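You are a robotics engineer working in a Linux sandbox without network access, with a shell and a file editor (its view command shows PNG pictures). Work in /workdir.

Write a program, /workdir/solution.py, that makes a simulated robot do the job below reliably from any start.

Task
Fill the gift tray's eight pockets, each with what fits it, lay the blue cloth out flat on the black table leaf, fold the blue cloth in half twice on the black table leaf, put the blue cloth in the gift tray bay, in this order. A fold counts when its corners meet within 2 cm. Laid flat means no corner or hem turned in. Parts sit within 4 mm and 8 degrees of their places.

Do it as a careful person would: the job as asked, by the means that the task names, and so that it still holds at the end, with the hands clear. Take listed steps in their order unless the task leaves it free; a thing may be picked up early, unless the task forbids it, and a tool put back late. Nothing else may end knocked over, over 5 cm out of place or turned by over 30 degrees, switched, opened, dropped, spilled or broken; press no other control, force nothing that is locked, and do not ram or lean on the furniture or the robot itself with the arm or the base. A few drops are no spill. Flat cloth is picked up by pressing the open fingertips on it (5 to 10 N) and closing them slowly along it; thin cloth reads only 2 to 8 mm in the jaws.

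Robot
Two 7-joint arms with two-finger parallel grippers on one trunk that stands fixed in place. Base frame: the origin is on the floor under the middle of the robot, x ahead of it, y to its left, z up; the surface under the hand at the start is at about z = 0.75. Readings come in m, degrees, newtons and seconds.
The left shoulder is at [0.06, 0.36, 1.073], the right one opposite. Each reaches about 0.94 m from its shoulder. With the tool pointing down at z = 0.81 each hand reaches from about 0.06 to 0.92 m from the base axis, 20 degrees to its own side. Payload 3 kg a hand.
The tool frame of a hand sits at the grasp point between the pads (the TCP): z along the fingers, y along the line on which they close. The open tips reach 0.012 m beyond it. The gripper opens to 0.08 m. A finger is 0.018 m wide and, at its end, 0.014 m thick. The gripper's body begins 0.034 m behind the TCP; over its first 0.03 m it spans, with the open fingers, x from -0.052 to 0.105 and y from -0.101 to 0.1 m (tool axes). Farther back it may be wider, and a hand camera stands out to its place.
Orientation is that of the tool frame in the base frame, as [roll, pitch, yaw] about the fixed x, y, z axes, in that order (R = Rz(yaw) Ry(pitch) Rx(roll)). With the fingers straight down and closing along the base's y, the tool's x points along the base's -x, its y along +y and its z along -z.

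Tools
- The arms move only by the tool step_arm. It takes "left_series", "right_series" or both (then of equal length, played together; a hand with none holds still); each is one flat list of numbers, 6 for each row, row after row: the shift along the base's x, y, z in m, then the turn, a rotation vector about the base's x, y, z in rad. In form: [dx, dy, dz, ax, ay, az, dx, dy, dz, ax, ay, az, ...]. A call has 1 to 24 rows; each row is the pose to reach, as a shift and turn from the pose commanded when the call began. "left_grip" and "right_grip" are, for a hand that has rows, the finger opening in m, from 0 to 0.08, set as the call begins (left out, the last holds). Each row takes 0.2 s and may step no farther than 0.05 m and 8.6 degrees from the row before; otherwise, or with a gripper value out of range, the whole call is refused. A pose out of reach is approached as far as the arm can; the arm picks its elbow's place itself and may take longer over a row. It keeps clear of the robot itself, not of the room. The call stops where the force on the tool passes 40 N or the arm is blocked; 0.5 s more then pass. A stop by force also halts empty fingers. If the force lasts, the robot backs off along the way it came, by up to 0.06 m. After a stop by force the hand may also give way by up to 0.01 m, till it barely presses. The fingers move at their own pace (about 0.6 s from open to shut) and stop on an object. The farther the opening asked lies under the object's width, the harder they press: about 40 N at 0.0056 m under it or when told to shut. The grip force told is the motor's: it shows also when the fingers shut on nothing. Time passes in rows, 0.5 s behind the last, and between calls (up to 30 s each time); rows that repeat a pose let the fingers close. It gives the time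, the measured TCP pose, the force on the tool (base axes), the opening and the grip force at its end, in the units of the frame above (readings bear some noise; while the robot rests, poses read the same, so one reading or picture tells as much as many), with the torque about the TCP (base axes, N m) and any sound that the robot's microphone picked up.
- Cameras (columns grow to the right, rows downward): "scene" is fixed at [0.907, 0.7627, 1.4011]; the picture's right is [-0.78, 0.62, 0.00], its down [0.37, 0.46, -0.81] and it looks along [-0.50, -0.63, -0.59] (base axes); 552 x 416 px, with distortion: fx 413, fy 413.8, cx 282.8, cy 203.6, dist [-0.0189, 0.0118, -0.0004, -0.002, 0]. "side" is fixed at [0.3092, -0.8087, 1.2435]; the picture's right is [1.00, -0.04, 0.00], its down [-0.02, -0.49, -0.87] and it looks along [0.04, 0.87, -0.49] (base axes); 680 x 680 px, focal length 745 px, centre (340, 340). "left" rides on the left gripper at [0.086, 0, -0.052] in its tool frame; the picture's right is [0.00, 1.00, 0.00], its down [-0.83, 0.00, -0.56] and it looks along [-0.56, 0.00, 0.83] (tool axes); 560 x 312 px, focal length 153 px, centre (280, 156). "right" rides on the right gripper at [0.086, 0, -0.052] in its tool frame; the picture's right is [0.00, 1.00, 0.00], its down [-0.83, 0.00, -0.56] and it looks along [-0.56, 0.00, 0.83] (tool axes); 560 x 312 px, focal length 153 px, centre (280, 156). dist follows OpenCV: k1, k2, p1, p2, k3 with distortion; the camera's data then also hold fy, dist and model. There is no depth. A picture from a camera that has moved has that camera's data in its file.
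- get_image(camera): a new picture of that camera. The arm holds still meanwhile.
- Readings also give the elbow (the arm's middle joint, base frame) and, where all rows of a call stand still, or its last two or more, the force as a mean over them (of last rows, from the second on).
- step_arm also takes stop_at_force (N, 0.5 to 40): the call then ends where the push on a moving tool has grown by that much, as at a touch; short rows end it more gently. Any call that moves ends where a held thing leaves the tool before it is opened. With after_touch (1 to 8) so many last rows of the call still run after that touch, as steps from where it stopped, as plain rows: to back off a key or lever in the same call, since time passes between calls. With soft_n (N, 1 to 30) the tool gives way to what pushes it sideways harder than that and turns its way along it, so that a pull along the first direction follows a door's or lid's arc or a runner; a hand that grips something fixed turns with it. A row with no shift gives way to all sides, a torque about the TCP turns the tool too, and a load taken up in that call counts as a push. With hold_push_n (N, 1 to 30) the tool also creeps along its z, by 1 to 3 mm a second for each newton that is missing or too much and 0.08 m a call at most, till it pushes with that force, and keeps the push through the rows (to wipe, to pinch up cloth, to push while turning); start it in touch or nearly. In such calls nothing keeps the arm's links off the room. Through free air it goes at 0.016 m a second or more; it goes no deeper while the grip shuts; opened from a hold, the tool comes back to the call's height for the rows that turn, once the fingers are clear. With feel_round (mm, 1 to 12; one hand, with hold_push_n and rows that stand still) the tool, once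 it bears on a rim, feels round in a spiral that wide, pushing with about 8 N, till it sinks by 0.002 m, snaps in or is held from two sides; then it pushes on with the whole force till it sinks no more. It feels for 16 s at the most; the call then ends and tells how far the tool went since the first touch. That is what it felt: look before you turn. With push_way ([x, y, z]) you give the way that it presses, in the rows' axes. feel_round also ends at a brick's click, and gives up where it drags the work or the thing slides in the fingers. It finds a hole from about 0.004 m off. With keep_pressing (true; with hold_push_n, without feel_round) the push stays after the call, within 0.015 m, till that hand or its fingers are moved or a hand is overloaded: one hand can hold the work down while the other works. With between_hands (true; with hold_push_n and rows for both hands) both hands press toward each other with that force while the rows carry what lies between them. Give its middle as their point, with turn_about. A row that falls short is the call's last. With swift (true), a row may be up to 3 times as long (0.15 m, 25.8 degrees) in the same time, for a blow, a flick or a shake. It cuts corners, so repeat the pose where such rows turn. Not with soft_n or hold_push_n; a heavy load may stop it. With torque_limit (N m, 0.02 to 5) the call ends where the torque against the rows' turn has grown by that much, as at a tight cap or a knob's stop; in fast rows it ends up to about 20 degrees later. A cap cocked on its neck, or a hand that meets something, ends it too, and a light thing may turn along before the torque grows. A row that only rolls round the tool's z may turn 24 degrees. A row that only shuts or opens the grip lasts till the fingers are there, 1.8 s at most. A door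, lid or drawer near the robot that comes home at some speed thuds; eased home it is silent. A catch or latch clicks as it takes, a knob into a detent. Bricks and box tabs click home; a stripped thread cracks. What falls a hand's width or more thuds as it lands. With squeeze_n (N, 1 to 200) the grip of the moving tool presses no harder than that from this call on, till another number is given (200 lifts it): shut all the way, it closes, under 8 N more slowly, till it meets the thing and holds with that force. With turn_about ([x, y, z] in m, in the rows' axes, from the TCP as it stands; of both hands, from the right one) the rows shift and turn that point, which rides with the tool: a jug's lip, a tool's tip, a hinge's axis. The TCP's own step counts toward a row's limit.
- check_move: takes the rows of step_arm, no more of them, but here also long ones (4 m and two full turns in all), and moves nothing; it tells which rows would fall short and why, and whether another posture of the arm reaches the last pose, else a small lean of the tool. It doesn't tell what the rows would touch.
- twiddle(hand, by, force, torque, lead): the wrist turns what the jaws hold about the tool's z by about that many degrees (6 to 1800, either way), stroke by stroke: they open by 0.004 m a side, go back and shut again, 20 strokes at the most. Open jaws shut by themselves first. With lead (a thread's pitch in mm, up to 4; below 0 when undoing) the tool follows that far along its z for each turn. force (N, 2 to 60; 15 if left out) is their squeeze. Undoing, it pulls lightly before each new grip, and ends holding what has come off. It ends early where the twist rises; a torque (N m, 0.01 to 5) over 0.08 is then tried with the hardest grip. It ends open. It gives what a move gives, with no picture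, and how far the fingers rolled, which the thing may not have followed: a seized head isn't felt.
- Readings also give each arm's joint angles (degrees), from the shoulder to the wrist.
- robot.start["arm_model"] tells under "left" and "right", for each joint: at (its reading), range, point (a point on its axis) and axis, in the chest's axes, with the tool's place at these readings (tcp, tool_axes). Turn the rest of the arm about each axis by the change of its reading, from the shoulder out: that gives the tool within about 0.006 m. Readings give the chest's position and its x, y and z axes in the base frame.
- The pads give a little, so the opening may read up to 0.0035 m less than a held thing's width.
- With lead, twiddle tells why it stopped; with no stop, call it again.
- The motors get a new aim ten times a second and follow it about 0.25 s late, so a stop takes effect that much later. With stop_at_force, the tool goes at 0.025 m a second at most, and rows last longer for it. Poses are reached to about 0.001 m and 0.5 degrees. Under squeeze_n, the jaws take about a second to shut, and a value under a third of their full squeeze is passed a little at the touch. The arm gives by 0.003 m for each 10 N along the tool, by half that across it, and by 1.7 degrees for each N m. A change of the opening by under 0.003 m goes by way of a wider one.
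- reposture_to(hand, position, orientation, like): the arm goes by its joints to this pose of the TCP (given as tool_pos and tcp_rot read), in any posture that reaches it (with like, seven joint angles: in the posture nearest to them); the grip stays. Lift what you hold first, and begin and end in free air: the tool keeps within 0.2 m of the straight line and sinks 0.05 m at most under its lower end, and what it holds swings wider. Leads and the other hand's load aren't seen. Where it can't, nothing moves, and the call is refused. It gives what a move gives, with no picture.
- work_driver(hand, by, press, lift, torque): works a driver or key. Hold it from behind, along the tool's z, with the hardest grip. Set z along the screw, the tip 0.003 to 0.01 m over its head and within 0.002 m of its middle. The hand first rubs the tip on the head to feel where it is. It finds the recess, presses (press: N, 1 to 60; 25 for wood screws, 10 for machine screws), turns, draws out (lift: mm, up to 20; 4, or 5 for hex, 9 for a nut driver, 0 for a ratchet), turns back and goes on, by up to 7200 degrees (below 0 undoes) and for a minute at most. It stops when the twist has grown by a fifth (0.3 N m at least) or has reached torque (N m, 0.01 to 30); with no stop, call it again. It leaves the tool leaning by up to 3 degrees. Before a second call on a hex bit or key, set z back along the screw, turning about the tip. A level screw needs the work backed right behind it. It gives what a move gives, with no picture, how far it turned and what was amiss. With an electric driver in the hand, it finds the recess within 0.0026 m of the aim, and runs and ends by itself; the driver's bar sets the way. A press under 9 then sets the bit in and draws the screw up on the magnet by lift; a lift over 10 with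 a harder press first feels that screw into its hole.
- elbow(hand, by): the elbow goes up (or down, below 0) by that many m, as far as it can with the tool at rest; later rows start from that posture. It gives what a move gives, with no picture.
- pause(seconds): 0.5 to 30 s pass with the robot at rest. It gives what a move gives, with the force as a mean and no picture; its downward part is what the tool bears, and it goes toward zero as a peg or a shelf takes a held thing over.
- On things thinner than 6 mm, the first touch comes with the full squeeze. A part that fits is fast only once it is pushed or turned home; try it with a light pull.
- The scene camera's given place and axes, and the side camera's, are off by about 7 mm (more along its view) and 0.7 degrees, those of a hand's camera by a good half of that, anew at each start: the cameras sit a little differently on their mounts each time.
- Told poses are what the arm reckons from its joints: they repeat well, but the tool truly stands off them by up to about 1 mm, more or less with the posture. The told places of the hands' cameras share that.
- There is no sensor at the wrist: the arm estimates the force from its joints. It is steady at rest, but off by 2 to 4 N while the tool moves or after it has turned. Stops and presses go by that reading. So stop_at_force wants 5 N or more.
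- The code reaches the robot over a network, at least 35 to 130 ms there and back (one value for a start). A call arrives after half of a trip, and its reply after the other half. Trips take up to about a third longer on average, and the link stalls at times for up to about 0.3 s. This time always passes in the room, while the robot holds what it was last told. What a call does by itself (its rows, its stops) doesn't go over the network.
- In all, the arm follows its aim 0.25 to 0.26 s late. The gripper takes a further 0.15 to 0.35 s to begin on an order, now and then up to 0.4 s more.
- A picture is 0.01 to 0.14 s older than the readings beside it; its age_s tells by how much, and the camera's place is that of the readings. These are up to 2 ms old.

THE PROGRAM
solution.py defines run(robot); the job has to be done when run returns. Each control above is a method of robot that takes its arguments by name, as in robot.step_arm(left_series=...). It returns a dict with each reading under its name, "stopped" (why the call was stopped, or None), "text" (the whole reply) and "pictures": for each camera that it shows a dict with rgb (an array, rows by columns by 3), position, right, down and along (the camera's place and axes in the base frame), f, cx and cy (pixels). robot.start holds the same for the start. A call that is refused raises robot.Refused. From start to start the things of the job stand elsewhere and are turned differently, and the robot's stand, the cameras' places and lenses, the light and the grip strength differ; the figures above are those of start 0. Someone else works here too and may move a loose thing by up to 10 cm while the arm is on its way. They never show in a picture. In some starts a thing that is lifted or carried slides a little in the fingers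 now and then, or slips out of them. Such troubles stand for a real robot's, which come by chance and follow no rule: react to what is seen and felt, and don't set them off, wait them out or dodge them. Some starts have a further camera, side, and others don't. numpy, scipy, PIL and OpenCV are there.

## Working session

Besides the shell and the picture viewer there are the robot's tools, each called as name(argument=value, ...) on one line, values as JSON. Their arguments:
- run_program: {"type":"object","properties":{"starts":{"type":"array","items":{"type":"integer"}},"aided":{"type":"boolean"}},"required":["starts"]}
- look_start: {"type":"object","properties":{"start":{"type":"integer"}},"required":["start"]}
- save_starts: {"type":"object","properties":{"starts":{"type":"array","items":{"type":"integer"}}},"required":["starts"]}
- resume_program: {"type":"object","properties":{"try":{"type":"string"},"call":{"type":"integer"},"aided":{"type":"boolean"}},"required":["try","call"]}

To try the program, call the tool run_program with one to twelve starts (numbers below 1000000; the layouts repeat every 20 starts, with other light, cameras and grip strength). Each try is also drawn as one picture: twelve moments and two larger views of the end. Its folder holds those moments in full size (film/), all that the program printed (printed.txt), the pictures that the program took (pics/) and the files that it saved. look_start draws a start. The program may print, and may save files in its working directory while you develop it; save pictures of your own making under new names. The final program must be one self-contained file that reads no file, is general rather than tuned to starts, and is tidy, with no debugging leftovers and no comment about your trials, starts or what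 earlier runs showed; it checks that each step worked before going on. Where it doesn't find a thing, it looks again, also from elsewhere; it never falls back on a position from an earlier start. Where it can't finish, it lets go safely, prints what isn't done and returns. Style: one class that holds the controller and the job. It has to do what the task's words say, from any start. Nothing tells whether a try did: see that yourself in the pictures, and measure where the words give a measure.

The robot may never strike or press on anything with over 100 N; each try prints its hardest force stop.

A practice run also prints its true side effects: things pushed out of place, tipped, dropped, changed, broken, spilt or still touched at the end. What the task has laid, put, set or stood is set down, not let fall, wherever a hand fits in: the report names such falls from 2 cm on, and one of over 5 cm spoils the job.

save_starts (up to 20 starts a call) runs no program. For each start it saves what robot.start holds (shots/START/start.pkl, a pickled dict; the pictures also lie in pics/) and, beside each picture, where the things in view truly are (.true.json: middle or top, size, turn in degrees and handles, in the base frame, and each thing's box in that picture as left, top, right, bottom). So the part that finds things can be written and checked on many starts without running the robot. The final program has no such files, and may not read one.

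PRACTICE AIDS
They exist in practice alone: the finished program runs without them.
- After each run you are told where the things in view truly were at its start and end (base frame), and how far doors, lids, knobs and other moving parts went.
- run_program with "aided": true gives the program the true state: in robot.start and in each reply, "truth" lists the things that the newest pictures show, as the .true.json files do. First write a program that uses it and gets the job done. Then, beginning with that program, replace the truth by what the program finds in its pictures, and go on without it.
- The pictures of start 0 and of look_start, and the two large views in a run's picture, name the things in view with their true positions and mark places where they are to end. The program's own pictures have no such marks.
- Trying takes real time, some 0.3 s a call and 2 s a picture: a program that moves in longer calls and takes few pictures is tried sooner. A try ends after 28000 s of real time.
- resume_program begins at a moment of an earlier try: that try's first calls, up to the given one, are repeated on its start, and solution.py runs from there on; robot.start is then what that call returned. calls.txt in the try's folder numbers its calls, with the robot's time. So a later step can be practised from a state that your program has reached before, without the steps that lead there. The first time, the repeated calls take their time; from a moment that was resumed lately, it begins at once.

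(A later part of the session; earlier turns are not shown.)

run_program(starts=[201,202,205,206,207,208,209,210,212,217,218,204], aided=true)

```text
start 201: the program ran to its end; ended at 1474 s after 718 calls; force stops 0; side effects: none; picture: runs/114_start201/film.png
truly, at the start (base frame, m): gift tray middle [0.601, -0.296, 0.758], turned -176.0 degrees; cleaner bottle middle [0.518, 0.28, 0.763], turned 78.0 degrees; mini driver middle [0.681, 0.234, 0.758], turned 26.0 degrees; lens brush middle [0.725, 0.116, 0.759], turned 73.0 degrees; gel pot middle [0.786, 0.15, 0.761], turned 84.0 degrees; pad pot middle [0.609, 0.415, 0.76], turned 111.0 degrees; screw vial middle [0.75, 0.051, 0.763], turned -114.0 degrees; hook box middle [0.591, 0.196, 0.759], turned 142.0 degrees; wax cube middle [0.597, 0.361, 0.761], turned 139.0 degrees; blue cloth middle [0.561, 0.006, 0.766], its own corners [[0.554, 0.106, 0.751], [0.539, 0.008, 0.751], [0.509, -0.045, 0.753], [0.6, 0.002, 0.75]], 26% lying open; black table leaf top [0.618, 0.0, 0.75], turned -90.0 degrees; gift tray bay top [0.604, -0.355, 0.753], turned -176.0 degrees; box near end wall middle [0.846, 0.166, 0.806], turned to 3.0 degrees (shut 0.0, open 90.0); corner tab middle [0.841, 0.119, 0.807], turned to 5.0 degrees (shut 0.0, open 90.0); corner tab middle [0.841, 0.117, 0.804], turned to 0.0 degrees (shut 0.0, open 90.0); corner tab middle [0.854, 0.212, 0.805], turned to 0.0 degrees (shut 0.0, open 90.0)
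truly, at the end (base frame, m): gift tray middle [0.6, -0.297, 0.758], turned -176.0 degrees; cleaner bottle middle [0.631, -0.221, 0.767], turned -177.0 degrees; mini driver middle [0.64, -0.258, 0.762], turned -177.0 degrees; lens brush middle [0.547, -0.263, 0.763], turned -176.0 degrees; gel pot middle [0.533, -0.224, 0.765], turned -14.0 degrees; pad pot middle [0.568, -0.185, 0.764], turned 104.0 degrees; screw vial middle [0.525, -0.181, 0.767], turned -122.0 degrees; hook box middle [0.657, -0.178, 0.763], turned -178.0 degrees; wax cube middle [0.611, -0.181, 0.765], turned 94.0 degrees; blue cloth middle [0.659, 0.021, 0.753], its own corners [[0.658, 0.125, 0.756], [0.699, -0.114, 0.761], [0.551, -0.088, 0.753], [0.574, 0.151, 0.751]], 70% lying open; black table leaf top [0.618, 0.0, 0.75], turned -90.0 degrees; gift tray bay top [0.604, -0.356, 0.753], turned -176.0 degrees; corner tab middle [0.841, 0.119, 0.807], turned to 5.0 degrees (shut 0.0, open 90.0); corner tab middle [0.841, 0.117, 0.804], turned to 0.0 degrees (shut 0.0, open 90.0); box near end wall middle [0.846, 0.166, 0.806], turned to 3.0 degrees (shut 0.0, open 90.0); left temple arm middle [0.85, -0.159, 0.779], turned to -0.0 degrees (shut 85.0, open 0.0)
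truly, parts that move: box near end wall turns from 0 (shut) to 90 (open) degrees: 3 at the start, 0 to 90 on the way, 3 at the end; corner tab turns from 0 (shut) to 90 (open) degrees: 5 at the start, 0 to 5 on the way, 5 at the end; corner tab turns from 0 (shut) to 90 (open) degrees: 0 at the start, 0 to 0 on the way, 0 at the end; lid ear turns from 0 (shut) to 90 (open) degrees: 90 at the start, 90 to 90 on the way, 90 at the end; lid ear turns from 0 (shut) to 90 (open) degrees: 0 at the start, 0 to 0 on the way, 0 at the end; lid ear turns from 0 (shut) to 90 (open) degrees: 0 at the start, 0 to 0 on the way, 0 at the end; corner tab turns from 0 (shut) to 90 (open) degrees: 0 at the start, 0 to 90 on the way, 0 at the end; left temple arm turns from 85 (shut) to 0 (open) degrees: -0 at the start, -0 to -0 on the way, -0 at the end
Done: filling the pockets
Done: laying the cloth flat, folding it and putting it in the bay
Done: the last look at the pockets
8 1960 718

start 202: the program ran to its end; ended at 1448 s after 765 calls; force stops 0; side effects: none; picture: runs/114_start202/film.png
truly, at the start (base frame, m): gift tray middle [0.501, -0.394, 0.758], turned -176.0 degrees; cleaner bottle middle [0.571, 0.392, 0.763], turned 175.0 degrees; mini driver middle [0.433, 0.393, 0.758], turned 110.0 degrees; lens brush middle [0.416, 0.202, 0.759], turned 98.0 degrees; gel pot middle [0.563, 0.184, 0.761], turned 15.0 degrees; pad pot middle [0.623, 0.299, 0.76], turned -106.0 degrees; screw vial middle [0.623, 0.068, 0.763], turned 162.0 degrees; hook box middle [0.526, 0.094, 0.759], turned 95.0 degrees; wax cube middle [0.553, 0.3, 0.761], turned 92.0 degrees; blue cloth middle [0.475, -0.06, 0.765], its own corners [[0.442, 0.041,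 0.751], [0.433, -0.061, 0.752], [0.502, -0.201, 0.751], [0.554, -0.002, 0.751]], 36% lying open; black table leaf top [0.518, 0.0, 0.75], turned -90.0 degrees; gift tray bay top [0.504, -0.453, 0.753], turned -176.0 degrees; box near end wall middle [0.746, 0.166, 0.806], turned to 3.0 degrees (shut 0.0, open 90.0); box near end wall middle [0.745, 0.164, 0.803], turned to 0.0 degrees (shut 0.0, open 90.0); corner tab middle [0.754, 0.212, 0.805], turned to 0.0 degrees (shut 0.0, open 90.0); corner tab middle [0.741, 0.119, 0.807], turned to 5.0 degrees (shut 0.0, open 90.0)
truly, at the end (base frame, m): gift tray middle [0.502, -0.387, 0.758], turned -176.0 degrees; cleaner bottle middle [0.532, -0.31, 0.767], turned -176.0 degrees; mini driver middle [0.541, -0.346, 0.762], turned -175.0 degrees; lens brush middle [0.448, -0.354, 0.763], turned -175.0 degrees; gel pot middle [0.435, -0.312, 0.765], turned -78.0 degrees; pad pot middle [0.47, -0.273, 0.764], turned -143.0 degrees; screw vial middle [0.424, -0.271, 0.767], turned -27.0 degrees; hook box middle [0.557, -0.266, 0.763], turned -176.0 degrees; wax cube middle [0.512, -0.269, 0.765], turned 95.0 degrees; blue cloth middle [0.557, -0.032, 0.755], its own corners [[0.508, -0.146, 0.751], [0.51, -0.143, 0.751], [0.524, 0.01, 0.768], [0.52, 0.022, 0.751]], 34% lying open; black table leaf top [0.518, 0.0, 0.75], turned -90.0 degrees; gift tray bay top [0.507, -0.445, 0.753], turned -176.0 degrees; corner tab middle [0.741, 0.119, 0.807], turned to 5.0 degrees (shut 0.0, open 90.0); corner tab middle [0.741, 0.116, 0.804], turned to 0.0 degrees (shut 0.0, open 90.0); left temple arm middle [0.75, -0.159, 0.779], turned to -0.0 degrees (shut 85.0, open 0.0); box near end wall middle [0.745, 0.164, 0.803], turned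 to 0.0 degrees (shut 0.0, open 90.0)
truly, parts that move: box near end wall turns from 0 (shut) to 90 (open) degrees: 3 at the start, 3 to 3 on the way, 3 at the end; box near end wall turns from 0 (shut) to 90 (open) degrees: 0 at the start, 0 to 0 on the way, 0 at the end; corner tab turns from 0 (shut) to 90 (open) degrees: 0 at the start, 0 to 5 on the way, 5 at the end; lid ear turns from 0 (shut) to 90 (open) degrees: 90 at the start, 90 to 90 on the way, 90 at the end; lid ear turns from 0 (shut) to 90 (open) degrees: 0 at the start, 0 to 0 on the way, 0 at the end; corner tab turns from 0 (shut) to 90 (open) degrees: 0 at the start, 0 to 90 on the way, 5 at the end; box near end wall turns from 0 (shut) to 90 (open) degrees: 3 at the start, 0 to 90 on the way, 0 at the end; left temple arm turns from 85 (shut) to 0 (open) degrees: -0 at the start, -0 to -0 on the way, -0 at the end
Done: filling the pockets
Done: laying the cloth flat, folding it and putting it in the bay
Done: the last look at the pockets
8 1923 765

start 205: the program ran to its end; ended at 1933 s after 978 calls; force stops 2, the hardest at 40 N; side effects: none; picture: runs/114_start205/film.png
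truly, at the start (base frame, m): gift tray middle [0.426, -0.285, 0.758], turned 166.0 degrees; cleaner bottle middle [0.419, 0.17, 0.763], turned -120.0 degrees; mini driver middle [0.55, 0.384, 0.758], turned 95.0 degrees; lens brush middle [0.613, 0.249, 0.759], turned 14.0 degrees; gel pot middle [0.432, 0.323, 0.761], turned 164.0 degrees; pad pot middle [0.348, 0.289, 0.76], turned 175.0 degrees; screw vial middle [0.607, 0.09, 0.763], turned -82.0 degrees; hook box middle [0.513, 0.243, 0.759], turned 151.0 degrees; wax cube middle [0.566, 0.029, 0.761], turned 156.0 degrees; blue cloth middle [0.46, 0.022, 0.764], its own corners [[0.436, 0.116, 0.751], [0.443, 0.012, 0.75], [0.505, -0.105, 0.751], [0.529, 0.103, 0.751]], 39% lying open; black table leaf top [0.468, 0.05, 0.75], turned -90.0 degrees; gift tray bay top [0.411, -0.342, 0.753], turned 166.0 degrees; corner tab middle [0.704, 0.262, 0.805], turned to 0.0 degrees (shut 0.0, open 90.0); box near end wall middle [0.696, 0.216, 0.806], turned to 3.0 degrees (shut 0.0, open 90.0); box near end wall middle [0.695, 0.214, 0.803], turned to 0.0 degrees (shut 0.0, open 90.0); lid ear middle [0.712, 0.306, 0.804], turned to 0.0 degrees (shut 0.0, open 90.0)
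truly, at the end (base frame, m): gift tray middle [0.41, -0.378, 0.758], turned 167.0 degrees; cleaner bottle middle [0.462, -0.312, 0.767], turned 166.0 degrees; mini driver middle [0.459, -0.351, 0.762], turned 167.0 degrees; lens brush middle [0.369, -0.329, 0.763], turned 167.0 degrees; gel pot middle [0.369, -0.288, 0.765], turned 32.0 degrees; pad pot middle [0.414, -0.26, 0.764], turned -33.0 degrees; screw vial middle [0.372, -0.244, 0.767], turned -127.0 degrees; hook box middle [0.499, -0.28, 0.763], turned 167.0 degrees; wax cube middle [0.453, -0.268, 0.765], turned 77.0 degrees; blue cloth middle [0.395, -0.441, 0.761], its own corners [[0.474, -0.41, 0.757], [0.467, -0.424, 0.755], [0.462, -0.398, 0.755], [0.468, -0.401, 0.761]], 26% lying open; black table leaf top [0.468, 0.05, 0.75], turned -90.0 degrees; gift tray bay top [0.396, -0.435, 0.753], turned 167.0 degrees; torn plastic bag middle [0.616, 0.584, 0.752], its own corners [[0.571, 0.483, 0.752], [0.663, 0.483, 0.751], [0.663, 0.693, 0.753], [0.571, 0.693, 0.753]], 100% lying open; lid ear middle [0.696, 0.466, 0.814], turned to 90.0 degrees (shut 0.0, open 90.0)
truly, parts that move: corner tab turns from 0 (shut) to 90 (open) degrees: 0 at the start, 0 to 90 on the way, 90 at the end; box near end wall turns from 0 (shut) to 90 (open) degrees: 3 at the start, 3 to 3 on the way, 3 at the end; box near end wall turns from 0 (shut) to 90 (open) degrees: 0 at the start, 0 to 0 on the way, 0 at the end; lid ear turns from 0 (shut) to 90 (open) degrees: 0 at the start, 0 to 90 on the way, 90 at the end; lid ear turns from 0 (shut) to 90 (open) degrees: 0 at the start, 0 to 0 on the way, 0 at the end; lid ear turns from 0 (shut) to 90 (open) degrees: 0 at the start, 0 to 0 on the way, 0 at the end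; box near end wall turns from 0 (shut) to 90 (open) degrees: 3 at the start, 0 to 90 on the way, 90 at the end; corner tab turns from 0 (shut) to 90 (open) degrees: 0 at the start, 0 to 5 on the way, 5 at the end
Done: filling the pockets
Done: laying the cloth flat, folding it and putting it in the bay
Done: the last look at the pockets
8 2410 978

start 206: the program ran to its end; ended at 1544 s after 741 calls; force stops 4, the hardest at 40 N; side effects: none; picture: runs/114_start206/film.png
truly, at the start (base frame, m): gift tray middle [0.389, -0.337, 0.758], turned 3.0 degrees; cleaner bottle middle [0.33, 0.39, 0.763], turned -174.0 degrees; mini driver middle [0.341, 0.51, 0.758], turned 68.0 degrees; lens brush middle [0.563, 0.141, 0.759], turned -96.0 degrees; gel pot middle [0.496, 0.373, 0.761], turned 3.0 degrees; pad pot middle [0.279, 0.334, 0.76], turned -123.0 degrees; screw vial middle [0.574, 0.288, 0.763], turned -46.0 degrees; hook box middle [0.338, 0.236, 0.759], turned -13.0 degrees; wax cube middle [0.295, -0.015, 0.761], turned 41.0 degrees; blue cloth middle [0.452, 0.026, 0.766], its own corners [[0.393, 0.118, 0.751], [0.427, 0.004, 0.752], [0.448, -0.038, 0.774], [0.494, 0.109, 0.751]], 31% lying open; black table leaf top [0.418, 0.05, 0.75], turned -90.0 degrees; gift tray bay top [0.386, -0.279, 0.753], turned 3.0 degrees; corner tab middle [0.654, 0.262, 0.805], turned to 0.0 degrees (shut 0.0, open 90.0); lid ear middle [0.662, 0.307, 0.804], turned to 0.0 degrees (shut 0.0, open 90.0); lid ear middle [0.661, 0.304, 0.802], turned to 0.0 degrees (shut 0.0, open 90.0); box near end wall middle [0.646, 0.216, 0.806], turned to 3.0 degrees (shut 0.0, open 90.0)
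truly, at the end (base frame, m): gift tray middle [0.388, -0.336, 0.758], turned 3.0 degrees; cleaner bottle middle [0.356, -0.412, 0.767], turned 3.0 degrees; mini driver middle [0.348, -0.376, 0.762], turned 3.0 degrees; lens brush middle [0.44, -0.371, 0.763], turned 3.0 degrees; gel pot middle [0.454, -0.411, 0.765], turned 85.0 degrees; pad pot middle [0.418, -0.45, 0.764], turned -120.0 degrees; screw vial middle [0.462, -0.453, 0.767], turned -56.0 degrees; hook box middle [0.33, -0.456, 0.763], turned 3.0 degrees; wax cube middle [0.376, -0.453, 0.765], turned 2.0 degrees; blue cloth middle [0.381, -0.285, 0.76], its own corners [[0.321, -0.232, 0.758], [0.317, -0.237, 0.755], [0.322, -0.231, 0.761], [0.321, -0.231, 0.759]], 25% lying open; black table leaf top [0.418, 0.05, 0.75], turned -90.0 degrees; gift tray bay top [0.385, -0.277, 0.753], turned 3.0 degrees; clear plastic bag middle [0.711, -0.337, 0.753], its own corners [[0.605, -0.302, 0.755], [0.614, -0.393, 0.751], [0.823, -0.372, 0.751], [0.814, -0.28, 0.755]], 100% lying open; left temple arm middle [0.65, -0.109, 0.779], turned to -0.0 degrees (shut 85.0, open 0.0); clear plastic bag middle [0.713, -0.365, 0.758], its own corners [[0.603, -0.341, 0.759], [0.623, -0.43, 0.762], [0.827, -0.388, 0.753], [0.809, -0.298, 0.759]], 100% lying open; clear plastic bag middle [0.715, -0.363, 0.755], its own corners [[0.604, -0.358, 0.754], [0.638, -0.442, 0.764], [0.832, -0.368, 0.753], [0.8, -0.282, 0.759]], 100% lying open
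truly, parts that move: corner tab turns from 0 (shut) to 90 (open) degrees: 0 at the start, 0 to 90 on the way, 90 at the end; lid ear turns from 0 (shut) to 90 (open) degrees: 0 at the start, 0 to 0 on the way, 0 at the end; lid ear turns from 0 (shut) to 90 (open) degrees: 0 at the start, 0 to 0 on the way, 0 at the end; box near end wall turns from 0 (shut) to 90 (open) degrees: 3 at the start, 0 to 90 on the way, 90 at the end; lid ear turns from 0 (shut) to 90 (open) degrees: 0 at the start, 0 to 90 on the way, 90 at the end; box near end wall turns from 0 (shut) to 90 (open) degrees: 3 at the start, 3 to 3 on the way, 3 at the end; box near end wall turns from 0 (shut) to 90 (open) degrees: 0 at the start, 0 to 0 on the way, 0 at the end; corner tab turns from 0 (shut) to 90 (open) degrees: 0 at the start, 0 to 5 on the way, 0 at the end
Done: filling the pockets
Done: laying the cloth flat, folding it and putting it in the bay
Done: the last look at the pockets
8 2050 741

start 207: the program ran to its end; ended at 1706 s after 861 calls; force stops 0; side effects: none; picture: runs/114_start207/film.png
truly, at the start (base frame, m): gift tray middle [0.396, -0.46, 0.758], turned 0.0 degrees; cleaner bottle middle [0.279, 0.31, 0.763], turned -82.0 degrees; mini driver middle [0.49, 0.146, 0.758], turned -140.0 degrees; lens brush middle [0.364, 0.406, 0.759], turned 168.0 degrees; gel pot middle [0.357, 0.099, 0.761], turned 161.0 degrees; pad pot middle [0.53, 0.032, 0.76], turned 158.0 degrees; screw vial middle [0.484, 0.35, 0.763], turned -56.0 degrees; hook box middle [0.388, 0.319, 0.759], turned 113.0 degrees; wax cube middle [0.525, -0.125, 0.761], turned 102.0 degrees; blue cloth middle [0.386, -0.037, 0.766], its own corners [[0.347, 0.053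, 0.751], [0.342, -0.053, 0.752], [0.362, -0.149, 0.751], [0.442, 0.002, 0.751]], 33% lying open; black table leaf top [0.418, -0.05, 0.75], turned -90.0 degrees; gift tray bay top [0.396, -0.401, 0.753], turned 0.0 degrees; box near end wall middle [0.646, 0.116, 0.806], turned to 3.0 degrees (shut 0.0, open 90.0); corner tab middle [0.641, 0.069, 0.807], turned to 5.0 degrees (shut 0.0, open 90.0); box near end wall middle [0.645, 0.114, 0.803], turned to 0.0 degrees (shut 0.0, open 90.0); corner tab middle [0.641, 0.067, 0.804], turned to 0.0 degrees (shut 0.0, open 90.0)
truly, at the end (base frame, m): gift tray middle [0.395, -0.462, 0.758], turned 0.0 degrees; cleaner bottle middle [0.36, -0.536, 0.767], turned 1.0 degrees; mini driver middle [0.354, -0.499, 0.765], turned 0.0 degrees; lens brush middle [0.446, -0.499, 0.763], turned 1.0 degrees; gel pot middle [0.456, -0.541, 0.765], turned -139.0 degrees; pad pot middle [0.419, -0.577, 0.764], turned 136.0 degrees; screw vial middle [0.463, -0.584, 0.767], turned -65.0 degrees; hook box middle [0.332, -0.579, 0.763], turned 0.0 degrees; wax cube middle [0.377, -0.578, 0.765], turned 91.0 degrees; blue cloth middle [0.387, -0.41, 0.759], its own corners [[0.328, -0.352, 0.758], [0.327, -0.352, 0.757], [0.326, -0.356, 0.757], [0.324, -0.361, 0.755]], 25% lying open; black table leaf top [0.418, -0.05, 0.75], turned -90.0 degrees; gift tray bay top [0.395, -0.403, 0.753], turned 0.0 degrees; torn plastic bag middle [0.565, 0.484, 0.752], its own corners [[0.521, 0.383, 0.752], [0.613, 0.383, 0.751], [0.613, 0.593, 0.753], [0.521, 0.593, 0.753]], 100% lying open; lid ear middle [0.646, 0.366, 0.814], turned to 90.0 degrees (shut 0.0, open 90.0); black mailer bag middle [0.706, -0.653, 0.767], its own corners [[0.56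, -0.562, 0.767], [0.543, -0.706, 0.767], [0.86, -0.744, 0.767], [0.878, -0.6, 0.768]], 100% lying open; black mailer bag middle [0.71, -0.653, 0.77], its own corners [[0.568, -0.556, 0.77], [0.544, -0.698, 0.771], [0.859, -0.752, 0.77], [0.884, -0.609, 0.771]], 100% lying open
truly, parts that move: box near end wall turns from 0 (shut) to 90 (open) degrees: 3 at the start, 3 to 3 on the way, 3 at the end; corner tab turns from 0 (shut) to 90 (open) degrees: 5 at the start, 0 to 5 on the way, 5 at the end; box near end wall turns from 0 (shut) to 90 (open) degrees: 0 at the start, 0 to 0 on the way, 0 at the end; corner tab turns from 0 (shut) to 90 (open) degrees: 0 at the start, 0 to 0 on the way, 0 at the end; lid ear turns from 0 (shut) to 90 (open) degrees: 90 at the start, 90 to 90 on the way, 90 at the end; tuck flap turns from 0 (shut) to 105 (open) degrees: 90 at the start, 90 to 90 on the way, 90 at the end; lid ear turns from 0 (shut) to 90 (open) degrees: 0 at the start, 0 to 0 on the way, 0 at the end; lid ear turns from 0 (shut) to 90 (open) degrees: 0 at the start, 0 to 0 on the way, 0 at the end
Done: filling the pockets
Done: laying the cloth flat, folding it and putting it in the bay
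Done: the last look at the pockets
8 2304 861

start 208: the program ran to its end; ended at 979 s after 630 calls; force stops 1, the hardest at 40 N; side effects: none; picture: runs/114_start208/film.png
truly, at the start (base frame, m): gift tray middle [0.495, -0.509, 0.758], turned -173.0 degrees; cleaner bottle middle [0.447, 0.441, 0.763], turned 103.0 degrees; mini driver middle [0.594, 0.075, 0.758], turned -168.0 degrees; lens brush middle [0.667, 0.197, 0.759], turned -154.0 degrees; gel pot middle [0.559, 0.206, 0.761], turned -43.0 degrees; pad pot middle [0.474, 0.174, 0.76], turned 143.0 degrees; screw vial middle [0.588, 0.267, 0.763], turned -54.0 degrees; hook box middle [0.482, 0.097, 0.759], turned -51.0 degrees; wax cube middle [0.616, 0.015, 0.761], turned 106.0 degrees; blue cloth middle [0.494, -0.054, 0.766], its own corners [[0.422, 0.04, 0.77], [0.461, -0.063, 0.752], [0.477, -0.172, 0.751], [0.587, 0.004, 0.751]], 37% lying open; black table leaf top [0.518, -0.05, 0.75], turned -90.0 degrees; gift tray bay top [0.503, -0.568, 0.753], turned -173.0 degrees; corner tab middle [0.741, 0.069, 0.807], turned to 5.0 degrees (shut 0.0, open 90.0); left temple arm middle [0.75, -0.209, 0.779], turned to -0.0 degrees (shut 85.0, open 0.0); box near end wall middle [0.746, 0.116, 0.806], turned to 3.0 degrees (shut 0.0, open 90.0); box near end wall middle [0.745, 0.114, 0.803], turned to 0.0 degrees (shut 0.0, open 90.0)
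truly, at the end (base frame, m): gift tray middle [0.497, -0.505, 0.758], turned -174.0 degrees; cleaner bottle middle [0.524, -0.427, 0.767], turned -174.0 degrees; mini driver middle [0.551, -0.338, 0.758], turned -172.0 degrees; lens brush middle [0.441, -0.473, 0.763], turned -174.0 degrees; gel pot middle [0.427, -0.432, 0.765], turned 38.0 degrees; pad pot middle [0.459, -0.393, 0.764], turned 135.0 degrees; screw vial middle [0.414, -0.392, 0.767], turned -49.0 degrees; hook box middle [0.547, -0.383, 0.763], turned -174.0 degrees; wax cube middle [0.501, -0.387, 0.765], turned 97.0 degrees; blue cloth middle [0.494, -0.054, 0.766], its own corners [[0.422, 0.04, 0.77], [0.461, -0.063, 0.752], [0.477, -0.172, 0.751], [0.587, 0.004, 0.751]], 37% lying open; black table leaf top [0.518, -0.05, 0.75], turned -90.0 degrees; gift tray bay top [0.503, -0.563, 0.753], turned -174.0 degrees; torn plastic bag middle [0.665, 0.484, 0.752], its own corners [[0.621, 0.383, 0.752], [0.713, 0.383, 0.751], [0.713, 0.593, 0.753], [0.621, 0.593, 0.753]], 100% lying open
truly, parts that move: corner tab turns from 0 (shut) to 90 (open) degrees: 5 at the start, 5 to 90 on the way, 5 at the end; left temple arm turns from 85 (shut) to 0 (open) degrees: -0 at the start, -0 to -0 on the way, -0 at the end; box near end wall turns from 0 (shut) to 90 (open) degrees: 3 at the start, 2.8 to 3 on the way, 2.8 at the end; box near end wall turns from 0 (shut) to 90 (open) degrees: 0 at the start, 0 to 0 on the way, 0 at the end; lid ear turns from 0 (shut) to 90 (open) degrees: 90 at the start, 90 to 90 on the way, 90 at the end; lid ear turns from 0 (shut) to 90 (open) degrees: 0 at the start, 0 to 0 on the way, 0 at the end; lid ear turns from 0 (shut) to 90 (open) degrees: 0 at the start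, 0 to 0 on the way, 0 at the end; tuck flap turns from 0 (shut) to 105 (open) degrees: 90 at the start, 90 to 90 on the way, 90 at the end
Not done: filling the pockets; laying the cloth flat, folding it and putting it in the bay; the last look at the pockets (no pocket holds the mini driver)
7 851 630

start 209: the program ran to its end; ended at 1540 s after 747 calls; force stops 0; side effects: none; picture: runs/114_start209/film.png
truly, at the start (base frame, m): gift tray middle [0.436, -0.423, 0.758], turned -3.0 degrees; cleaner bottle middle [0.479, 0.351, 0.763], turned -85.0 degrees; mini driver middle [0.505, 0.148, 0.758], turned -69.0 degrees; lens brush middle [0.592, 0.221, 0.759], turned 118.0 degrees; gel pot middle [0.367, 0.185, 0.761], turned -79.0 degrees; pad pot middle [0.565, 0.146, 0.76], turned 17.0 degrees; screw vial middle [0.437, 0.116, 0.763], turned 13.0 degrees; hook box middle [0.492, 0.016, 0.759], turned -179.0 degrees; wax cube middle [0.565, 0.051, 0.761], turned 136.0 degrees; blue cloth middle [0.468, -0.099, 0.767], its own corners [[0.469, -0.002, 0.751], [0.446, -0.102, 0.751], [0.422, -0.148, 0.751], [0.508, -0.093, 0.75]], 25% lying open; black table leaf top [0.468, -0.05, 0.75], turned -90.0 degrees; gift tray bay top [0.439, -0.364, 0.753], turned -3.0 degrees; corner tab middle [0.691, 0.069, 0.807], turned to 5.0 degrees (shut 0.0, open 90.0); box near end wall middle [0.696, 0.116, 0.806], turned to 3.0 degrees (shut 0.0, open 90.0); corner tab middle [0.691, 0.067, 0.804], turned to 0.0 degrees (shut 0.0, open 90.0); corner tab middle [0.704, 0.162, 0.805], turned to 0.0 degrees (shut 0.0, open 90.0)
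truly, at the end (base frame, m): gift tray middle [0.435, -0.422, 0.758], turned -3.0 degrees; cleaner bottle middle [0.394, -0.494, 0.767], turned -3.0 degrees; mini driver middle [0.39, -0.457, 0.762], turned -3.0 degrees; lens brush middle [0.483, -0.462, 0.763], turned -4.0 degrees; gel pot middle [0.493, -0.505, 0.765], turned -7.0 degrees; pad pot middle [0.452, -0.538, 0.764], turned -1.0 degrees; screw vial middle [0.495, -0.546, 0.767], turned -5.0 degrees; hook box middle [0.365, -0.535, 0.763], turned 177.0 degrees; wax cube middle [0.41, -0.537, 0.765], turned 87.0 degrees; blue cloth middle [0.436, -0.368, 0.759], its own corners [[0.388, -0.304, 0.757], [0.394, -0.299, 0.755], [0.391, -0.301, 0.759], [0.378, -0.313, 0.755]], 25% lying open; black table leaf top [0.468, -0.05, 0.75], turned -90.0 degrees; gift tray bay top [0.438, -0.363, 0.753], turned -3.0 degrees; left temple arm middle [0.7, -0.209, 0.779], turned to -0.0 degrees (shut 85.0, open 0.0); clear plastic bag middle [0.761, -0.437, 0.753], its own corners [[0.655, -0.402, 0.755], [0.664, -0.493, 0.751], [0.873, -0.472, 0.751], [0.864, -0.38, 0.755]], 100% lying open; clear plastic bag middle [0.763, -0.465, 0.758], its own corners [[0.653, -0.441, 0.759], [0.673, -0.53, 0.762], [0.877, -0.488, 0.753], [0.859, -0.398, 0.759]], 100% lying open; clear plastic bag middle [0.765, -0.463, 0.755], its own corners [[0.654, -0.458, 0.754], [0.688, -0.542, 0.764], [0.882, -0.468, 0.753], [0.85, -0.382, 0.759]], 100% lying open
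truly, parts that move: corner tab turns from 0 (shut) to 90 (open) degrees: 5 at the start, 0 to 5 on the way, 5 at the end; box near end wall turns from 0 (shut) to 90 (open) degrees: 3 at the start, 0 to 90 on the way, 3 at the end; corner tab turns from 0 (shut) to 90 (open) degrees: 0 at the start, 0 to 0 on the way, 0 at the end; lid ear turns from 0 (shut) to 90 (open) degrees: 90 at the start, 90 to 90 on the way, 90 at the end; tuck flap turns from 0 (shut) to 105 (open) degrees: 90 at the start, 90 to 90 on the way, 90 at the end; lid ear turns from 0 (shut) to 90 (open) degrees: 0 at the start, 0 to 0 on the way, 0 at the end; corner tab turns from 0 (shut) to 90 (open) degrees: 0 at the start, 0 to 90 on the way, 5 at the end; left temple arm turns from 85 (shut) to 0 (open) degrees: -0 at the start, -0 to -0 on the way, -0 at the end
Done: filling the pockets
Done: laying the cloth flat, folding it and putting it in the bay
Done: the last look at the pockets
8 2089 747

start 210: the program ran to its end; ended at 1342 s after 694 calls; force stops 0; side effects: none; picture: runs/114_start210/film.png
truly, at the start (base frame, m): gift tray middle [0.44, -0.284, 0.758], turned 9.0 degrees; cleaner bottle middle [0.417, 0.253, 0.763], turned -158.0 degrees; mini driver middle [0.348, 0.411, 0.758], turned -64.0 degrees; lens brush middle [0.447, 0.433, 0.759], turned 54.0 degrees; gel pot middle [0.493, 0.331, 0.761], turned 132.0 degrees; pad pot middle [0.577, 0.063, 0.76], turned -173.0 degrees; screw vial middle [0.602, 0.132, 0.763], turned -86.0 degrees; hook box middle [0.477, 0.166, 0.759], turned 38.0 degrees; wax cube middle [0.529, 0.4, 0.761], turned -179.0 degrees; blue cloth middle [0.435, 0.018, 0.768], its own corners [[0.42, 0.122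, 0.751], [0.406, 0.011, 0.752], [0.385, -0.054, 0.761], [0.49, 0.028, 0.751]], 28% lying open; black table leaf top [0.468, 0.05, 0.75], turned -90.0 degrees; gift tray bay top [0.431, -0.225, 0.753], turned 9.0 degrees; lid ear middle [0.712, 0.306, 0.804], turned to 0.0 degrees (shut 0.0, open 90.0); lid ear middle [0.711, 0.304, 0.802], turned to 0.0 degrees (shut 0.0, open 90.0); lid ear middle [0.696, 0.466, 0.814], turned to 90.0 degrees (shut 0.0, open 90.0); corner tab middle [0.704, 0.262, 0.805], turned to 0.0 degrees (shut 0.0, open 90.0)
truly, at the end (base frame, m): gift tray middle [0.44, -0.279, 0.758], turned 8.0 degrees; cleaner bottle middle [0.414, -0.358, 0.767], turned 9.0 degrees; mini driver middle [0.404, -0.322, 0.762], turned 8.0 degrees; lens brush middle [0.495, -0.309, 0.763], turned 8.0 degrees; gel pot middle [0.512, -0.348, 0.765], turned -136.0 degrees; pad pot middle [0.479, -0.388, 0.764], turned 180.0 degrees; screw vial middle [0.524, -0.389, 0.767], turned -73.0 degrees; hook box middle [0.392, -0.403, 0.763], turned 8.0 degrees; wax cube middle [0.438, -0.396, 0.765], turned -171.0 degrees; blue cloth middle [0.489, 0.01, 0.755], its own corners [[0.531, 0.118, 0.758], [0.386, 0.037, 0.751], [0.44, -0.098, 0.753], [0.417, 0.024, 0.76]], 42% lying open; black table leaf top [0.468, 0.05, 0.75], turned -90.0 degrees; gift tray bay top [0.431, -0.221, 0.753], turned 8.0 degrees; corner tab middle [0.691, 0.169, 0.807], turned to 5.0 degrees (shut 0.0, open 90.0); corner tab middle [0.691, 0.166, 0.804], turned to 0.0 degrees (shut 0.0, open 90.0); box near end wall middle [0.696, 0.216, 0.806], turned to 3.0 degrees (shut 0.0, open 90.0); box near end wall middle [0.695, 0.214, 0.803], turned to 0.0 degrees (shut 0.0, open 90.0)
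truly, parts that move: lid ear turns from 0 (shut) to 90 (open) degrees: 0 at the start, 0 to 0 on the way, 0 at the end; lid ear turns from 0 (shut) to 90 (open) degrees: 0 at the start, 0 to 0 on the way, 0 at the end; lid ear turns from 0 (shut) to 90 (open) degrees: 90 at the start, 90 to 90 on the way, 90 at the end; corner tab turns from 0 (shut) to 90 (open) degrees: 0 at the start, 0 to 90 on the way, 90 at the end; corner tab turns from 0 (shut) to 90 (open) degrees: 0 at the start, 0 to 5 on the way, 5 at the end; corner tab turns from 0 (shut) to 90 (open) degrees: 0 at the start, 0 to 0 on the way, 0 at the end; left temple arm turns from 85 (shut) to 0 (open) degrees: -0 at the start, -0 to -0 on the way, -0 at the end; box near end wall turns from 0 (shut) to 90 (open) degrees: 3 at the start, 3 to 3 on the way, 3 at the end
Done: filling the pockets
Done: laying the cloth flat, folding it and putting it in the bay
Done: the last look at the pockets
8 1864 694

start 212: the program ran to its end; ended at 1469 s after 711 calls; force stops 0; side effects: none; picture: runs/114_start212/film.png
truly, at the start (base frame, m): gift tray middle [0.501, -0.36, 0.758], turned 4.0 degrees; cleaner bottle middle [0.574, 0.398, 0.763], turned -68.0 degrees; mini driver middle [0.422, 0.249, 0.758], turned 171.0 degrees; lens brush middle [0.559, 0.121, 0.759], turned 51.0 degrees; gel pot middle [0.525, 0.209, 0.761], turned -134.0 degrees; pad pot middle [0.589, 0.215, 0.76], turned 103.0 degrees; screw vial middle [0.674, 0.18, 0.763], turned -15.0 degrees; hook box middle [0.663, 0.254, 0.759], turned 111.0 degrees; wax cube middle [0.402, 0.418, 0.761], turned 31.0 degrees; blue cloth middle [0.502, -0.055, 0.764], its own corners [[0.474, 0.041,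 0.751], [0.483, -0.073, 0.752], [0.484, -0.156, 0.751], [0.592, 0.008, 0.751]], 34% lying open; black table leaf top [0.518, 0.0, 0.75], turned -90.0 degrees; gift tray bay top [0.497, -0.301, 0.753], turned 4.0 degrees; corner tab middle [0.741, 0.119, 0.807], turned to 5.0 degrees (shut 0.0, open 90.0); box near end wall middle [0.746, 0.166, 0.806], turned to 3.0 degrees (shut 0.0, open 90.0); corner tab middle [0.741, 0.117, 0.804], turned to 0.0 degrees (shut 0.0, open 90.0); box near end wall middle [0.745, 0.164, 0.803], turned to 0.0 degrees (shut 0.0, open 90.0)
truly, at the end (base frame, m): gift tray middle [0.501, -0.362, 0.758], turned 4.0 degrees; cleaner bottle middle [0.47, -0.439, 0.767], turned 4.0 degrees; mini driver middle [0.462, -0.401, 0.762], turned 4.0 degrees; lens brush middle [0.555, -0.395, 0.763], turned 4.0 degrees; gel pot middle [0.568, -0.437, 0.765], turned -55.0 degrees; pad pot middle [0.533, -0.475, 0.764], turned 96.0 degrees; screw vial middle [0.577, -0.479, 0.767], turned -21.0 degrees; hook box middle [0.445, -0.482, 0.763], turned 4.0 degrees; wax cube middle [0.491, -0.479, 0.765], turned 4.0 degrees; blue cloth middle [0.493, -0.309, 0.759], its own corners [[0.423, -0.273, 0.755], [0.425, -0.268, 0.756], [0.424, -0.255, 0.757], [0.429, -0.264, 0.758]], 25% lying open; black table leaf top [0.518, 0.0, 0.75], turned -90.0 degrees; gift tray bay top [0.497, -0.303, 0.753], turned 4.0 degrees; left temple arm middle [0.75, -0.159, 0.779], turned to -0.0 degrees (shut 85.0, open 0.0); clear plastic bag middle [0.811, -0.387, 0.753], its own corners [[0.705, -0.352, 0.755], [0.714, -0.443, 0.751], [0.923, -0.422, 0.751], [0.914, -0.33, 0.755]], 100% lying open; clear plastic bag middle [0.813, -0.415, 0.758], its own corners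 [[0.703, -0.391, 0.759], [0.723, -0.48, 0.762], [0.927, -0.438, 0.753], [0.909, -0.348, 0.759]], 100% lying open; clear plastic bag middle [0.815, -0.413, 0.755], its own corners [[0.704, -0.408, 0.754], [0.738, -0.492, 0.764], [0.932, -0.418, 0.753], [0.9, -0.332, 0.759]], 100% lying open
truly, parts that move: corner tab turns from 0 (shut) to 90 (open) degrees: 5 at the start, 0 to 5 on the way, 5 at the end; box near end wall turns from 0 (shut) to 90 (open) degrees: 3 at the start, 3 to 3 on the way, 3 at the end; corner tab turns from 0 (shut) to 90 (open) degrees: 0 at the start, 0 to 0 on the way, 0 at the end; box near end wall turns from 0 (shut) to 90 (open) degrees: 0 at the start, 0 to 0 on the way, 0 at the end; lid ear turns from 0 (shut) to 90 (open) degrees: 90 at the start, 90 to 90 on the way, 90 at the end; lid ear turns from 0 (shut) to 90 (open) degrees: 0 at the start, 0 to 0 on the way, 0 at the end; corner tab turns from 0 (shut) to 90 (open) degrees: 0 at the start, 0 to 90 on the way, 0 at the end; box near end wall turns from 0 (shut) to 90 (open) degrees: 3 at the start, 0 to 90 on the way, 0 at the end
Done: filling the pockets
Done: laying the cloth flat, folding it and putting it in the bay
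Done: the last look at the pockets
8 1976 711

start 217: the program ran to its end; ended at 1693 s after 844 calls; force stops 1, the hardest at 40 N; side effects: none; picture: runs/114_start217/film.png
truly, at the start (base frame, m): gift tray middle [0.315, -0.347, 0.758], turned -2.0 degrees; cleaner bottle middle [0.384, 0.43, 0.763], turned -15.0 degrees; mini driver middle [0.413, 0.093, 0.758], turned -10.0 degrees; lens brush middle [0.331, 0.247, 0.759], turned -148.0 degrees; gel pot middle [0.296, 0.145, 0.761], turned 88.0 degrees; pad pot middle [0.376, 0.339, 0.76], turned 3.0 degrees; screw vial middle [0.505, 0.357, 0.763], turned -138.0 degrees; hook box middle [0.488, 0.153, 0.759], turned -53.0 degrees; wax cube middle [0.428, 0.215, 0.761], turned -14.0 degrees; blue cloth middle [0.299, -0.014, 0.766], its own corners [[0.261, 0.079, 0.751], [0.285, -0.024, 0.75], [0.318, -0.125, 0.751], [0.365, 0.06, 0.752]], 35% lying open; black table leaf top [0.368, 0.0, 0.75], turned -90.0 degrees; gift tray bay top [0.317, -0.288, 0.753], turned -2.0 degrees; corner tab middle [0.591, 0.119, 0.807], turned to 5.0 degrees (shut 0.0, open 90.0); box near end wall middle [0.596, 0.166, 0.806], turned to 3.0 degrees (shut 0.0, open 90.0); box near end wall middle [0.595, 0.164, 0.803], turned to 0.0 degrees (shut 0.0, open 90.0); corner tab middle [0.591, 0.117, 0.804], turned to 0.0 degrees (shut 0.0, open 90.0)
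truly, at the end (base frame, m): gift tray middle [0.312, -0.346, 0.758], turned -3.0 degrees; cleaner bottle middle [0.272, -0.42, 0.767], turned 177.0 degrees; mini driver middle [0.268, -0.381, 0.762], turned 177.0 degrees; lens brush middle [0.362, -0.386, 0.763], turned -2.0 degrees; gel pot middle [0.369, -0.427, 0.765], turned 160.0 degrees; pad pot middle [0.329, -0.462, 0.764], turned 120.0 degrees; screw vial middle [0.374, -0.47, 0.767], turned -159.0 degrees; hook box middle [0.243, -0.46, 0.763], turned 177.0 degrees; wax cube middle [0.289, -0.462, 0.765], turned -3.0 degrees; blue cloth middle [0.326, -0.29, 0.762], its own corners [[0.28, -0.225, 0.755], [0.285, -0.222, 0.755], [0.279, -0.219, 0.758], [0.3, -0.229, 0.758]], 24% lying open; black table leaf top [0.368, 0.0, 0.75], turned -90.0 degrees; gift tray bay top [0.315, -0.287, 0.753], turned -3.0 degrees; torn plastic bag middle [0.516, 0.534, 0.752], its own corners [[0.471, 0.433, 0.752], [0.563, 0.433, 0.751], [0.563, 0.643, 0.753], [0.471, 0.643, 0.753]], 100% lying open; lid ear middle [0.596, 0.416, 0.814], turned to 90.0 degrees (shut 0.0, open 90.0); corner tab middle [0.593, 0.417, 0.769], turned to 90.0 degrees (shut 0.0, open 90.0); tuck flap middle [0.675, 0.42, 0.843], turned to 90.0 degrees (shut 0.0, open 105.0)
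truly, parts that move: corner tab turns from 0 (shut) to 90 (open) degrees: 5 at the start, 0 to 5 on the way, 5 at the end; box near end wall turns from 0 (shut) to 90 (open) degrees: 3 at the start, 0.1 to 3 on the way, 0.1 at the end; box near end wall turns from 0 (shut) to 90 (open) degrees: 0 at the start, 0 to 0 on the way, 0 at the end; corner tab turns from 0 (shut) to 90 (open) degrees: 0 at the start, 0 to 0 on the way, -0 at the end; tuck flap turns from 0 (shut) to 105 (open) degrees: 90 at the start, 90 to 90 on the way, 90 at the end; lid ear turns from 0 (shut) to 90 (open) degrees: 0 at the start, 0 to 0 on the way, 0 at the end; lid ear turns from 0 (shut) to 90 (open) degrees: 0 at the start, 0 to 0 on the way, 0 at the end; lid ear turns from 0 (shut) to 90 (open) degrees: 90 at the start, 90 to 90 on the way, 90 at the end
Done: filling the pockets
Done: laying the cloth flat, folding it and putting it in the bay
Done: the last look at the pockets
8 2230 844

start 218: the program ran to its end; ended at 1336 s after 682 calls; force stops 1, the hardest at 40 N; side effects: none; picture: runs/114_start218/film.png
truly, at the start (base frame, m): gift tray middle [0.461, -0.395, 0.758], turned -1.0 degrees; cleaner bottle middle [0.604, 0.119, 0.763], turned 105.0 degrees; mini driver middle [0.453, 0.074, 0.758], turned -94.0 degrees; lens brush middle [0.59, -0.117, 0.759], turned -136.0 degrees; gel pot middle [0.512, 0.105, 0.761], turned 21.0 degrees; pad pot middle [0.501, 0.252, 0.76], turned 93.0 degrees; screw vial middle [0.616, 0.008, 0.763], turned 76.0 degrees; hook box middle [0.365, 0.088, 0.759], turned 63.0 degrees; wax cube middle [0.33, 0.015, 0.761], turned -26.0 degrees; blue cloth middle [0.475, -0.079, 0.764], its own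 corners [[0.467, 0.008, 0.751], [0.463, -0.083, 0.751], [0.486, -0.202, 0.751], [0.54, -0.004, 0.751]], 35% lying open; black table leaf top [0.468, -0.05, 0.75], turned -90.0 degrees; gift tray bay top [0.462, -0.336, 0.753], turned -1.0 degrees; corner tab middle [0.691, 0.069, 0.807], turned to 5.0 degrees (shut 0.0, open 90.0); corner tab middle [0.691, 0.066, 0.804], turned to 0.0 degrees (shut 0.0, open 90.0); box near end wall middle [0.696, 0.116, 0.806], turned to 3.0 degrees (shut 0.0, open 90.0); box near end wall middle [0.695, 0.114, 0.803], turned to 0.0 degrees (shut 0.0, open 90.0)
truly, at the end (base frame, m): gift tray middle [0.461, -0.393, 0.758], turned -2.0 degrees; cleaner bottle middle [0.422, -0.467, 0.767], turned -1.0 degrees; mini driver middle [0.421, -0.428, 0.763], turned -1.0 degrees; lens brush middle [0.511, -0.431, 0.764], turned -2.0 degrees; gel pot middle [0.521, -0.474, 0.765], turned 95.0 degrees; pad pot middle [0.481, -0.508, 0.764], turned 78.0 degrees; screw vial middle [0.525, -0.515, 0.767], turned 75.0 degrees; hook box middle [0.393, -0.506, 0.763], turned -2.0 degrees; wax cube middle [0.439, -0.508, 0.765], turned -92.0 degrees; blue cloth middle [0.458, -0.341, 0.759], its own corners [[0.403, -0.281, 0.759], [0.414, -0.294, 0.779], [0.393, -0.293, 0.755], [0.403, -0.281, 0.758]], 25% lying open; black table leaf top [0.468, -0.05, 0.75], turned -90.0 degrees; gift tray bay top [0.463, -0.334, 0.753], turned -2.0 degrees; left temple arm middle [0.7, -0.209, 0.779], turned to -0.0 degrees (shut 85.0, open 0.0); clear plastic bag middle [0.761, -0.437, 0.753], its own corners [[0.655, -0.402, 0.755], [0.664, -0.493, 0.751], [0.873, -0.472, 0.751], [0.864, -0.381, 0.755]], 100% lying open; clear plastic bag middle [0.763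, -0.465, 0.758], its own corners [[0.653, -0.441, 0.759], [0.673, -0.531, 0.762], [0.877, -0.488, 0.753], [0.859, -0.398, 0.759]], 100% lying open; clear plastic bag middle [0.765, -0.464, 0.755], its own corners [[0.654, -0.458, 0.754], [0.688, -0.542, 0.764], [0.882, -0.468, 0.753], [0.85, -0.383, 0.759]], 100% lying open
truly, parts that move: corner tab turns from 0 (shut) to 90 (open) degrees: 5 at the start, 0 to 5 on the way, 5 at the end; corner tab turns from 0 (shut) to 90 (open) degrees: 0 at the start, 0 to 0 on the way, 0 at the end; box near end wall turns from 0 (shut) to 90 (open) degrees: 3 at the start, 3 to 3 on the way, 3 at the end; box near end wall turns from 0 (shut) to 90 (open) degrees: 0 at the start, 0 to 0 on the way, 0 at the end; lid ear turns from 0 (shut) to 90 (open) degrees: 90 at the start, 90 to 90 on the way, 90 at the end; tuck flap turns from 0 (shut) to 105 (open) degrees: 90 at the start, 90 to 90 on the way, 90 at the end; lid ear turns from 0 (shut) to 90 (open) degrees: 0 at the start, 0 to 0 on the way, 0 at the end; corner tab turns from 0 (shut) to 90 (open) degrees: 0 at the start, 0 to 90 on the way, 0 at the end
Done: filling the pockets
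Done: laying the cloth flat, folding it and putting it in the bay
Done: the last look at the pockets
8 1786 682

start 204: the program ran to its end; ended at 1429 s after 715 calls; force stops 1, the hardest at 40 N; side effects: none; picture: runs/114_start204/film.png
truly, at the start (base frame, m): gift tray middle [0.431, -0.321, 0.758], turned 2.0 degrees; cleaner bottle middle [0.399, 0.472, 0.763], turned 42.0 degrees; mini driver middle [0.379, 0.371, 0.758], turned -107.0 degrees; lens brush middle [0.381, 0.275, 0.759], turned -5.0 degrees; gel pot middle [0.418, 0.161, 0.761], turned -15.0 degrees; pad pot middle [0.572, 0.244, 0.76], turned 84.0 degrees; screw vial middle [0.562, 0.06, 0.763], turned -175.0 degrees; hook box middle [0.64, 0.258, 0.759], turned 75.0 degrees; wax cube middle [0.519, 0.473, 0.761], turned -125.0 degrees; blue cloth middle [0.447, 0.013, 0.765], its own corners [[0.418, 0.115, 0.751], [0.424, -0.003, 0.752], [0.398, -0.062, 0.752], [0.484, 0.005, 0.751]], 30% lying open; black table leaf top [0.468, 0.05, 0.75], turned -90.0 degrees; gift tray bay top [0.428, -0.262, 0.753], turned 2.0 degrees; box near end wall middle [0.696, 0.216, 0.806], turned to 3.0 degrees (shut 0.0, open 90.0); corner tab middle [0.704, 0.262, 0.805], turned to 0.0 degrees (shut 0.0, open 90.0); box near end wall middle [0.695, 0.214, 0.803], turned to 0.0 degrees (shut 0.0, open 90.0); corner tab middle [0.691, 0.169, 0.807], turned to 5.0 degrees (shut 0.0, open 90.0)
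truly, at the end (base frame, m): gift tray middle [0.43, -0.322, 0.758], turned 2.0 degrees; cleaner bottle middle [0.396, -0.399, 0.767], turned 2.0 degrees; mini driver middle [0.389, -0.361, 0.762], turned 2.0 degrees; lens brush middle [0.483, -0.358, 0.763], turned 2.0 degrees; gel pot middle [0.494, -0.399, 0.765], turned 48.0 degrees; pad pot middle [0.459, -0.437, 0.764], turned 73.0 degrees; screw vial middle [0.503, -0.441, 0.767], turned 172.0 degrees; hook box middle [0.371, -0.441, 0.763], turned 2.0 degrees; wax cube middle [0.416, -0.439, 0.765], turned -177.0 degrees; blue cloth middle [0.464, -0.057, 0.755], its own corners [[0.408, -0.118, 0.751], [0.44, -0.129, 0.753], [0.419, -0.12, 0.751], [0.408, -0.116, 0.751]], 27% lying open; black table leaf top [0.468, 0.05, 0.75], turned -90.0 degrees; gift tray bay top [0.428, -0.263, 0.753], turned 2.0 degrees; left temple arm middle [0.7, -0.109, 0.779], turned to -0.0 degrees (shut 85.0, open 0.0); corner tab middle [0.691, 0.169, 0.807], turned to 5.0 degrees (shut 0.0, open 90.0); corner tab middle [0.691, 0.166, 0.804], turned to 0.0 degrees (shut 0.0, open 90.0); clear glasses middle [0.796, -0.104, 0.775], turned 136.0 degrees
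truly, parts that move: box near end wall turns from 0 (shut) to 90 (open) degrees: 3 at the start, 3 to 3 on the way, 3 at the end; corner tab turns from 0 (shut) to 90 (open) degrees: 0 at the start, 0 to 5 on the way, 5 at the end; box near end wall turns from 0 (shut) to 90 (open) degrees: 0 at the start, 0 to 0 on the way, 0 at the end; corner tab turns from 0 (shut) to 90 (open) degrees: 0 at the start, 0 to 90 on the way, 90 at the end; lid ear turns from 0 (shut) to 90 (open) degrees: 0 at the start, 0 to 90 on the way, 90 at the end; box near end wall turns from 0 (shut) to 90 (open) degrees: 3 at the start, 0 to 90 on the way, 3 at the end; left temple arm turns from 85 (shut) to 0 (open) degrees: -0 at the start, -0 to -0 on the way, -0 at the end; corner tab turns from 0 (shut) to 90 (open) degrees: 0 at the start, 0 to 0 on the way, 0 at the end
Done: filling the pockets
Done: laying the cloth flat, folding it and putting it in the bay
Done: the last look at the pockets
8 1927 715
```

```bash
cd /workdir && python3 fs.py 114 | sed -E 's/ \| tilts[^|]*//g; s/\| mid [0-9]+ (\[[0-9]+), [0-9]+\] (\[[^]]*\]) \[[^]]*\]/\1 \2/g' | cut -c1-400
```

```text
Traceback (most recent call last):
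  File "/workdir/fs.py", line 14, in <module>
    if w[1]=='?' and 'MAX' not in l and ' t ' not in l and pre: pre+=w[4].lstrip('0'); continue
       ~^^^
IndexError: list index out of range
```

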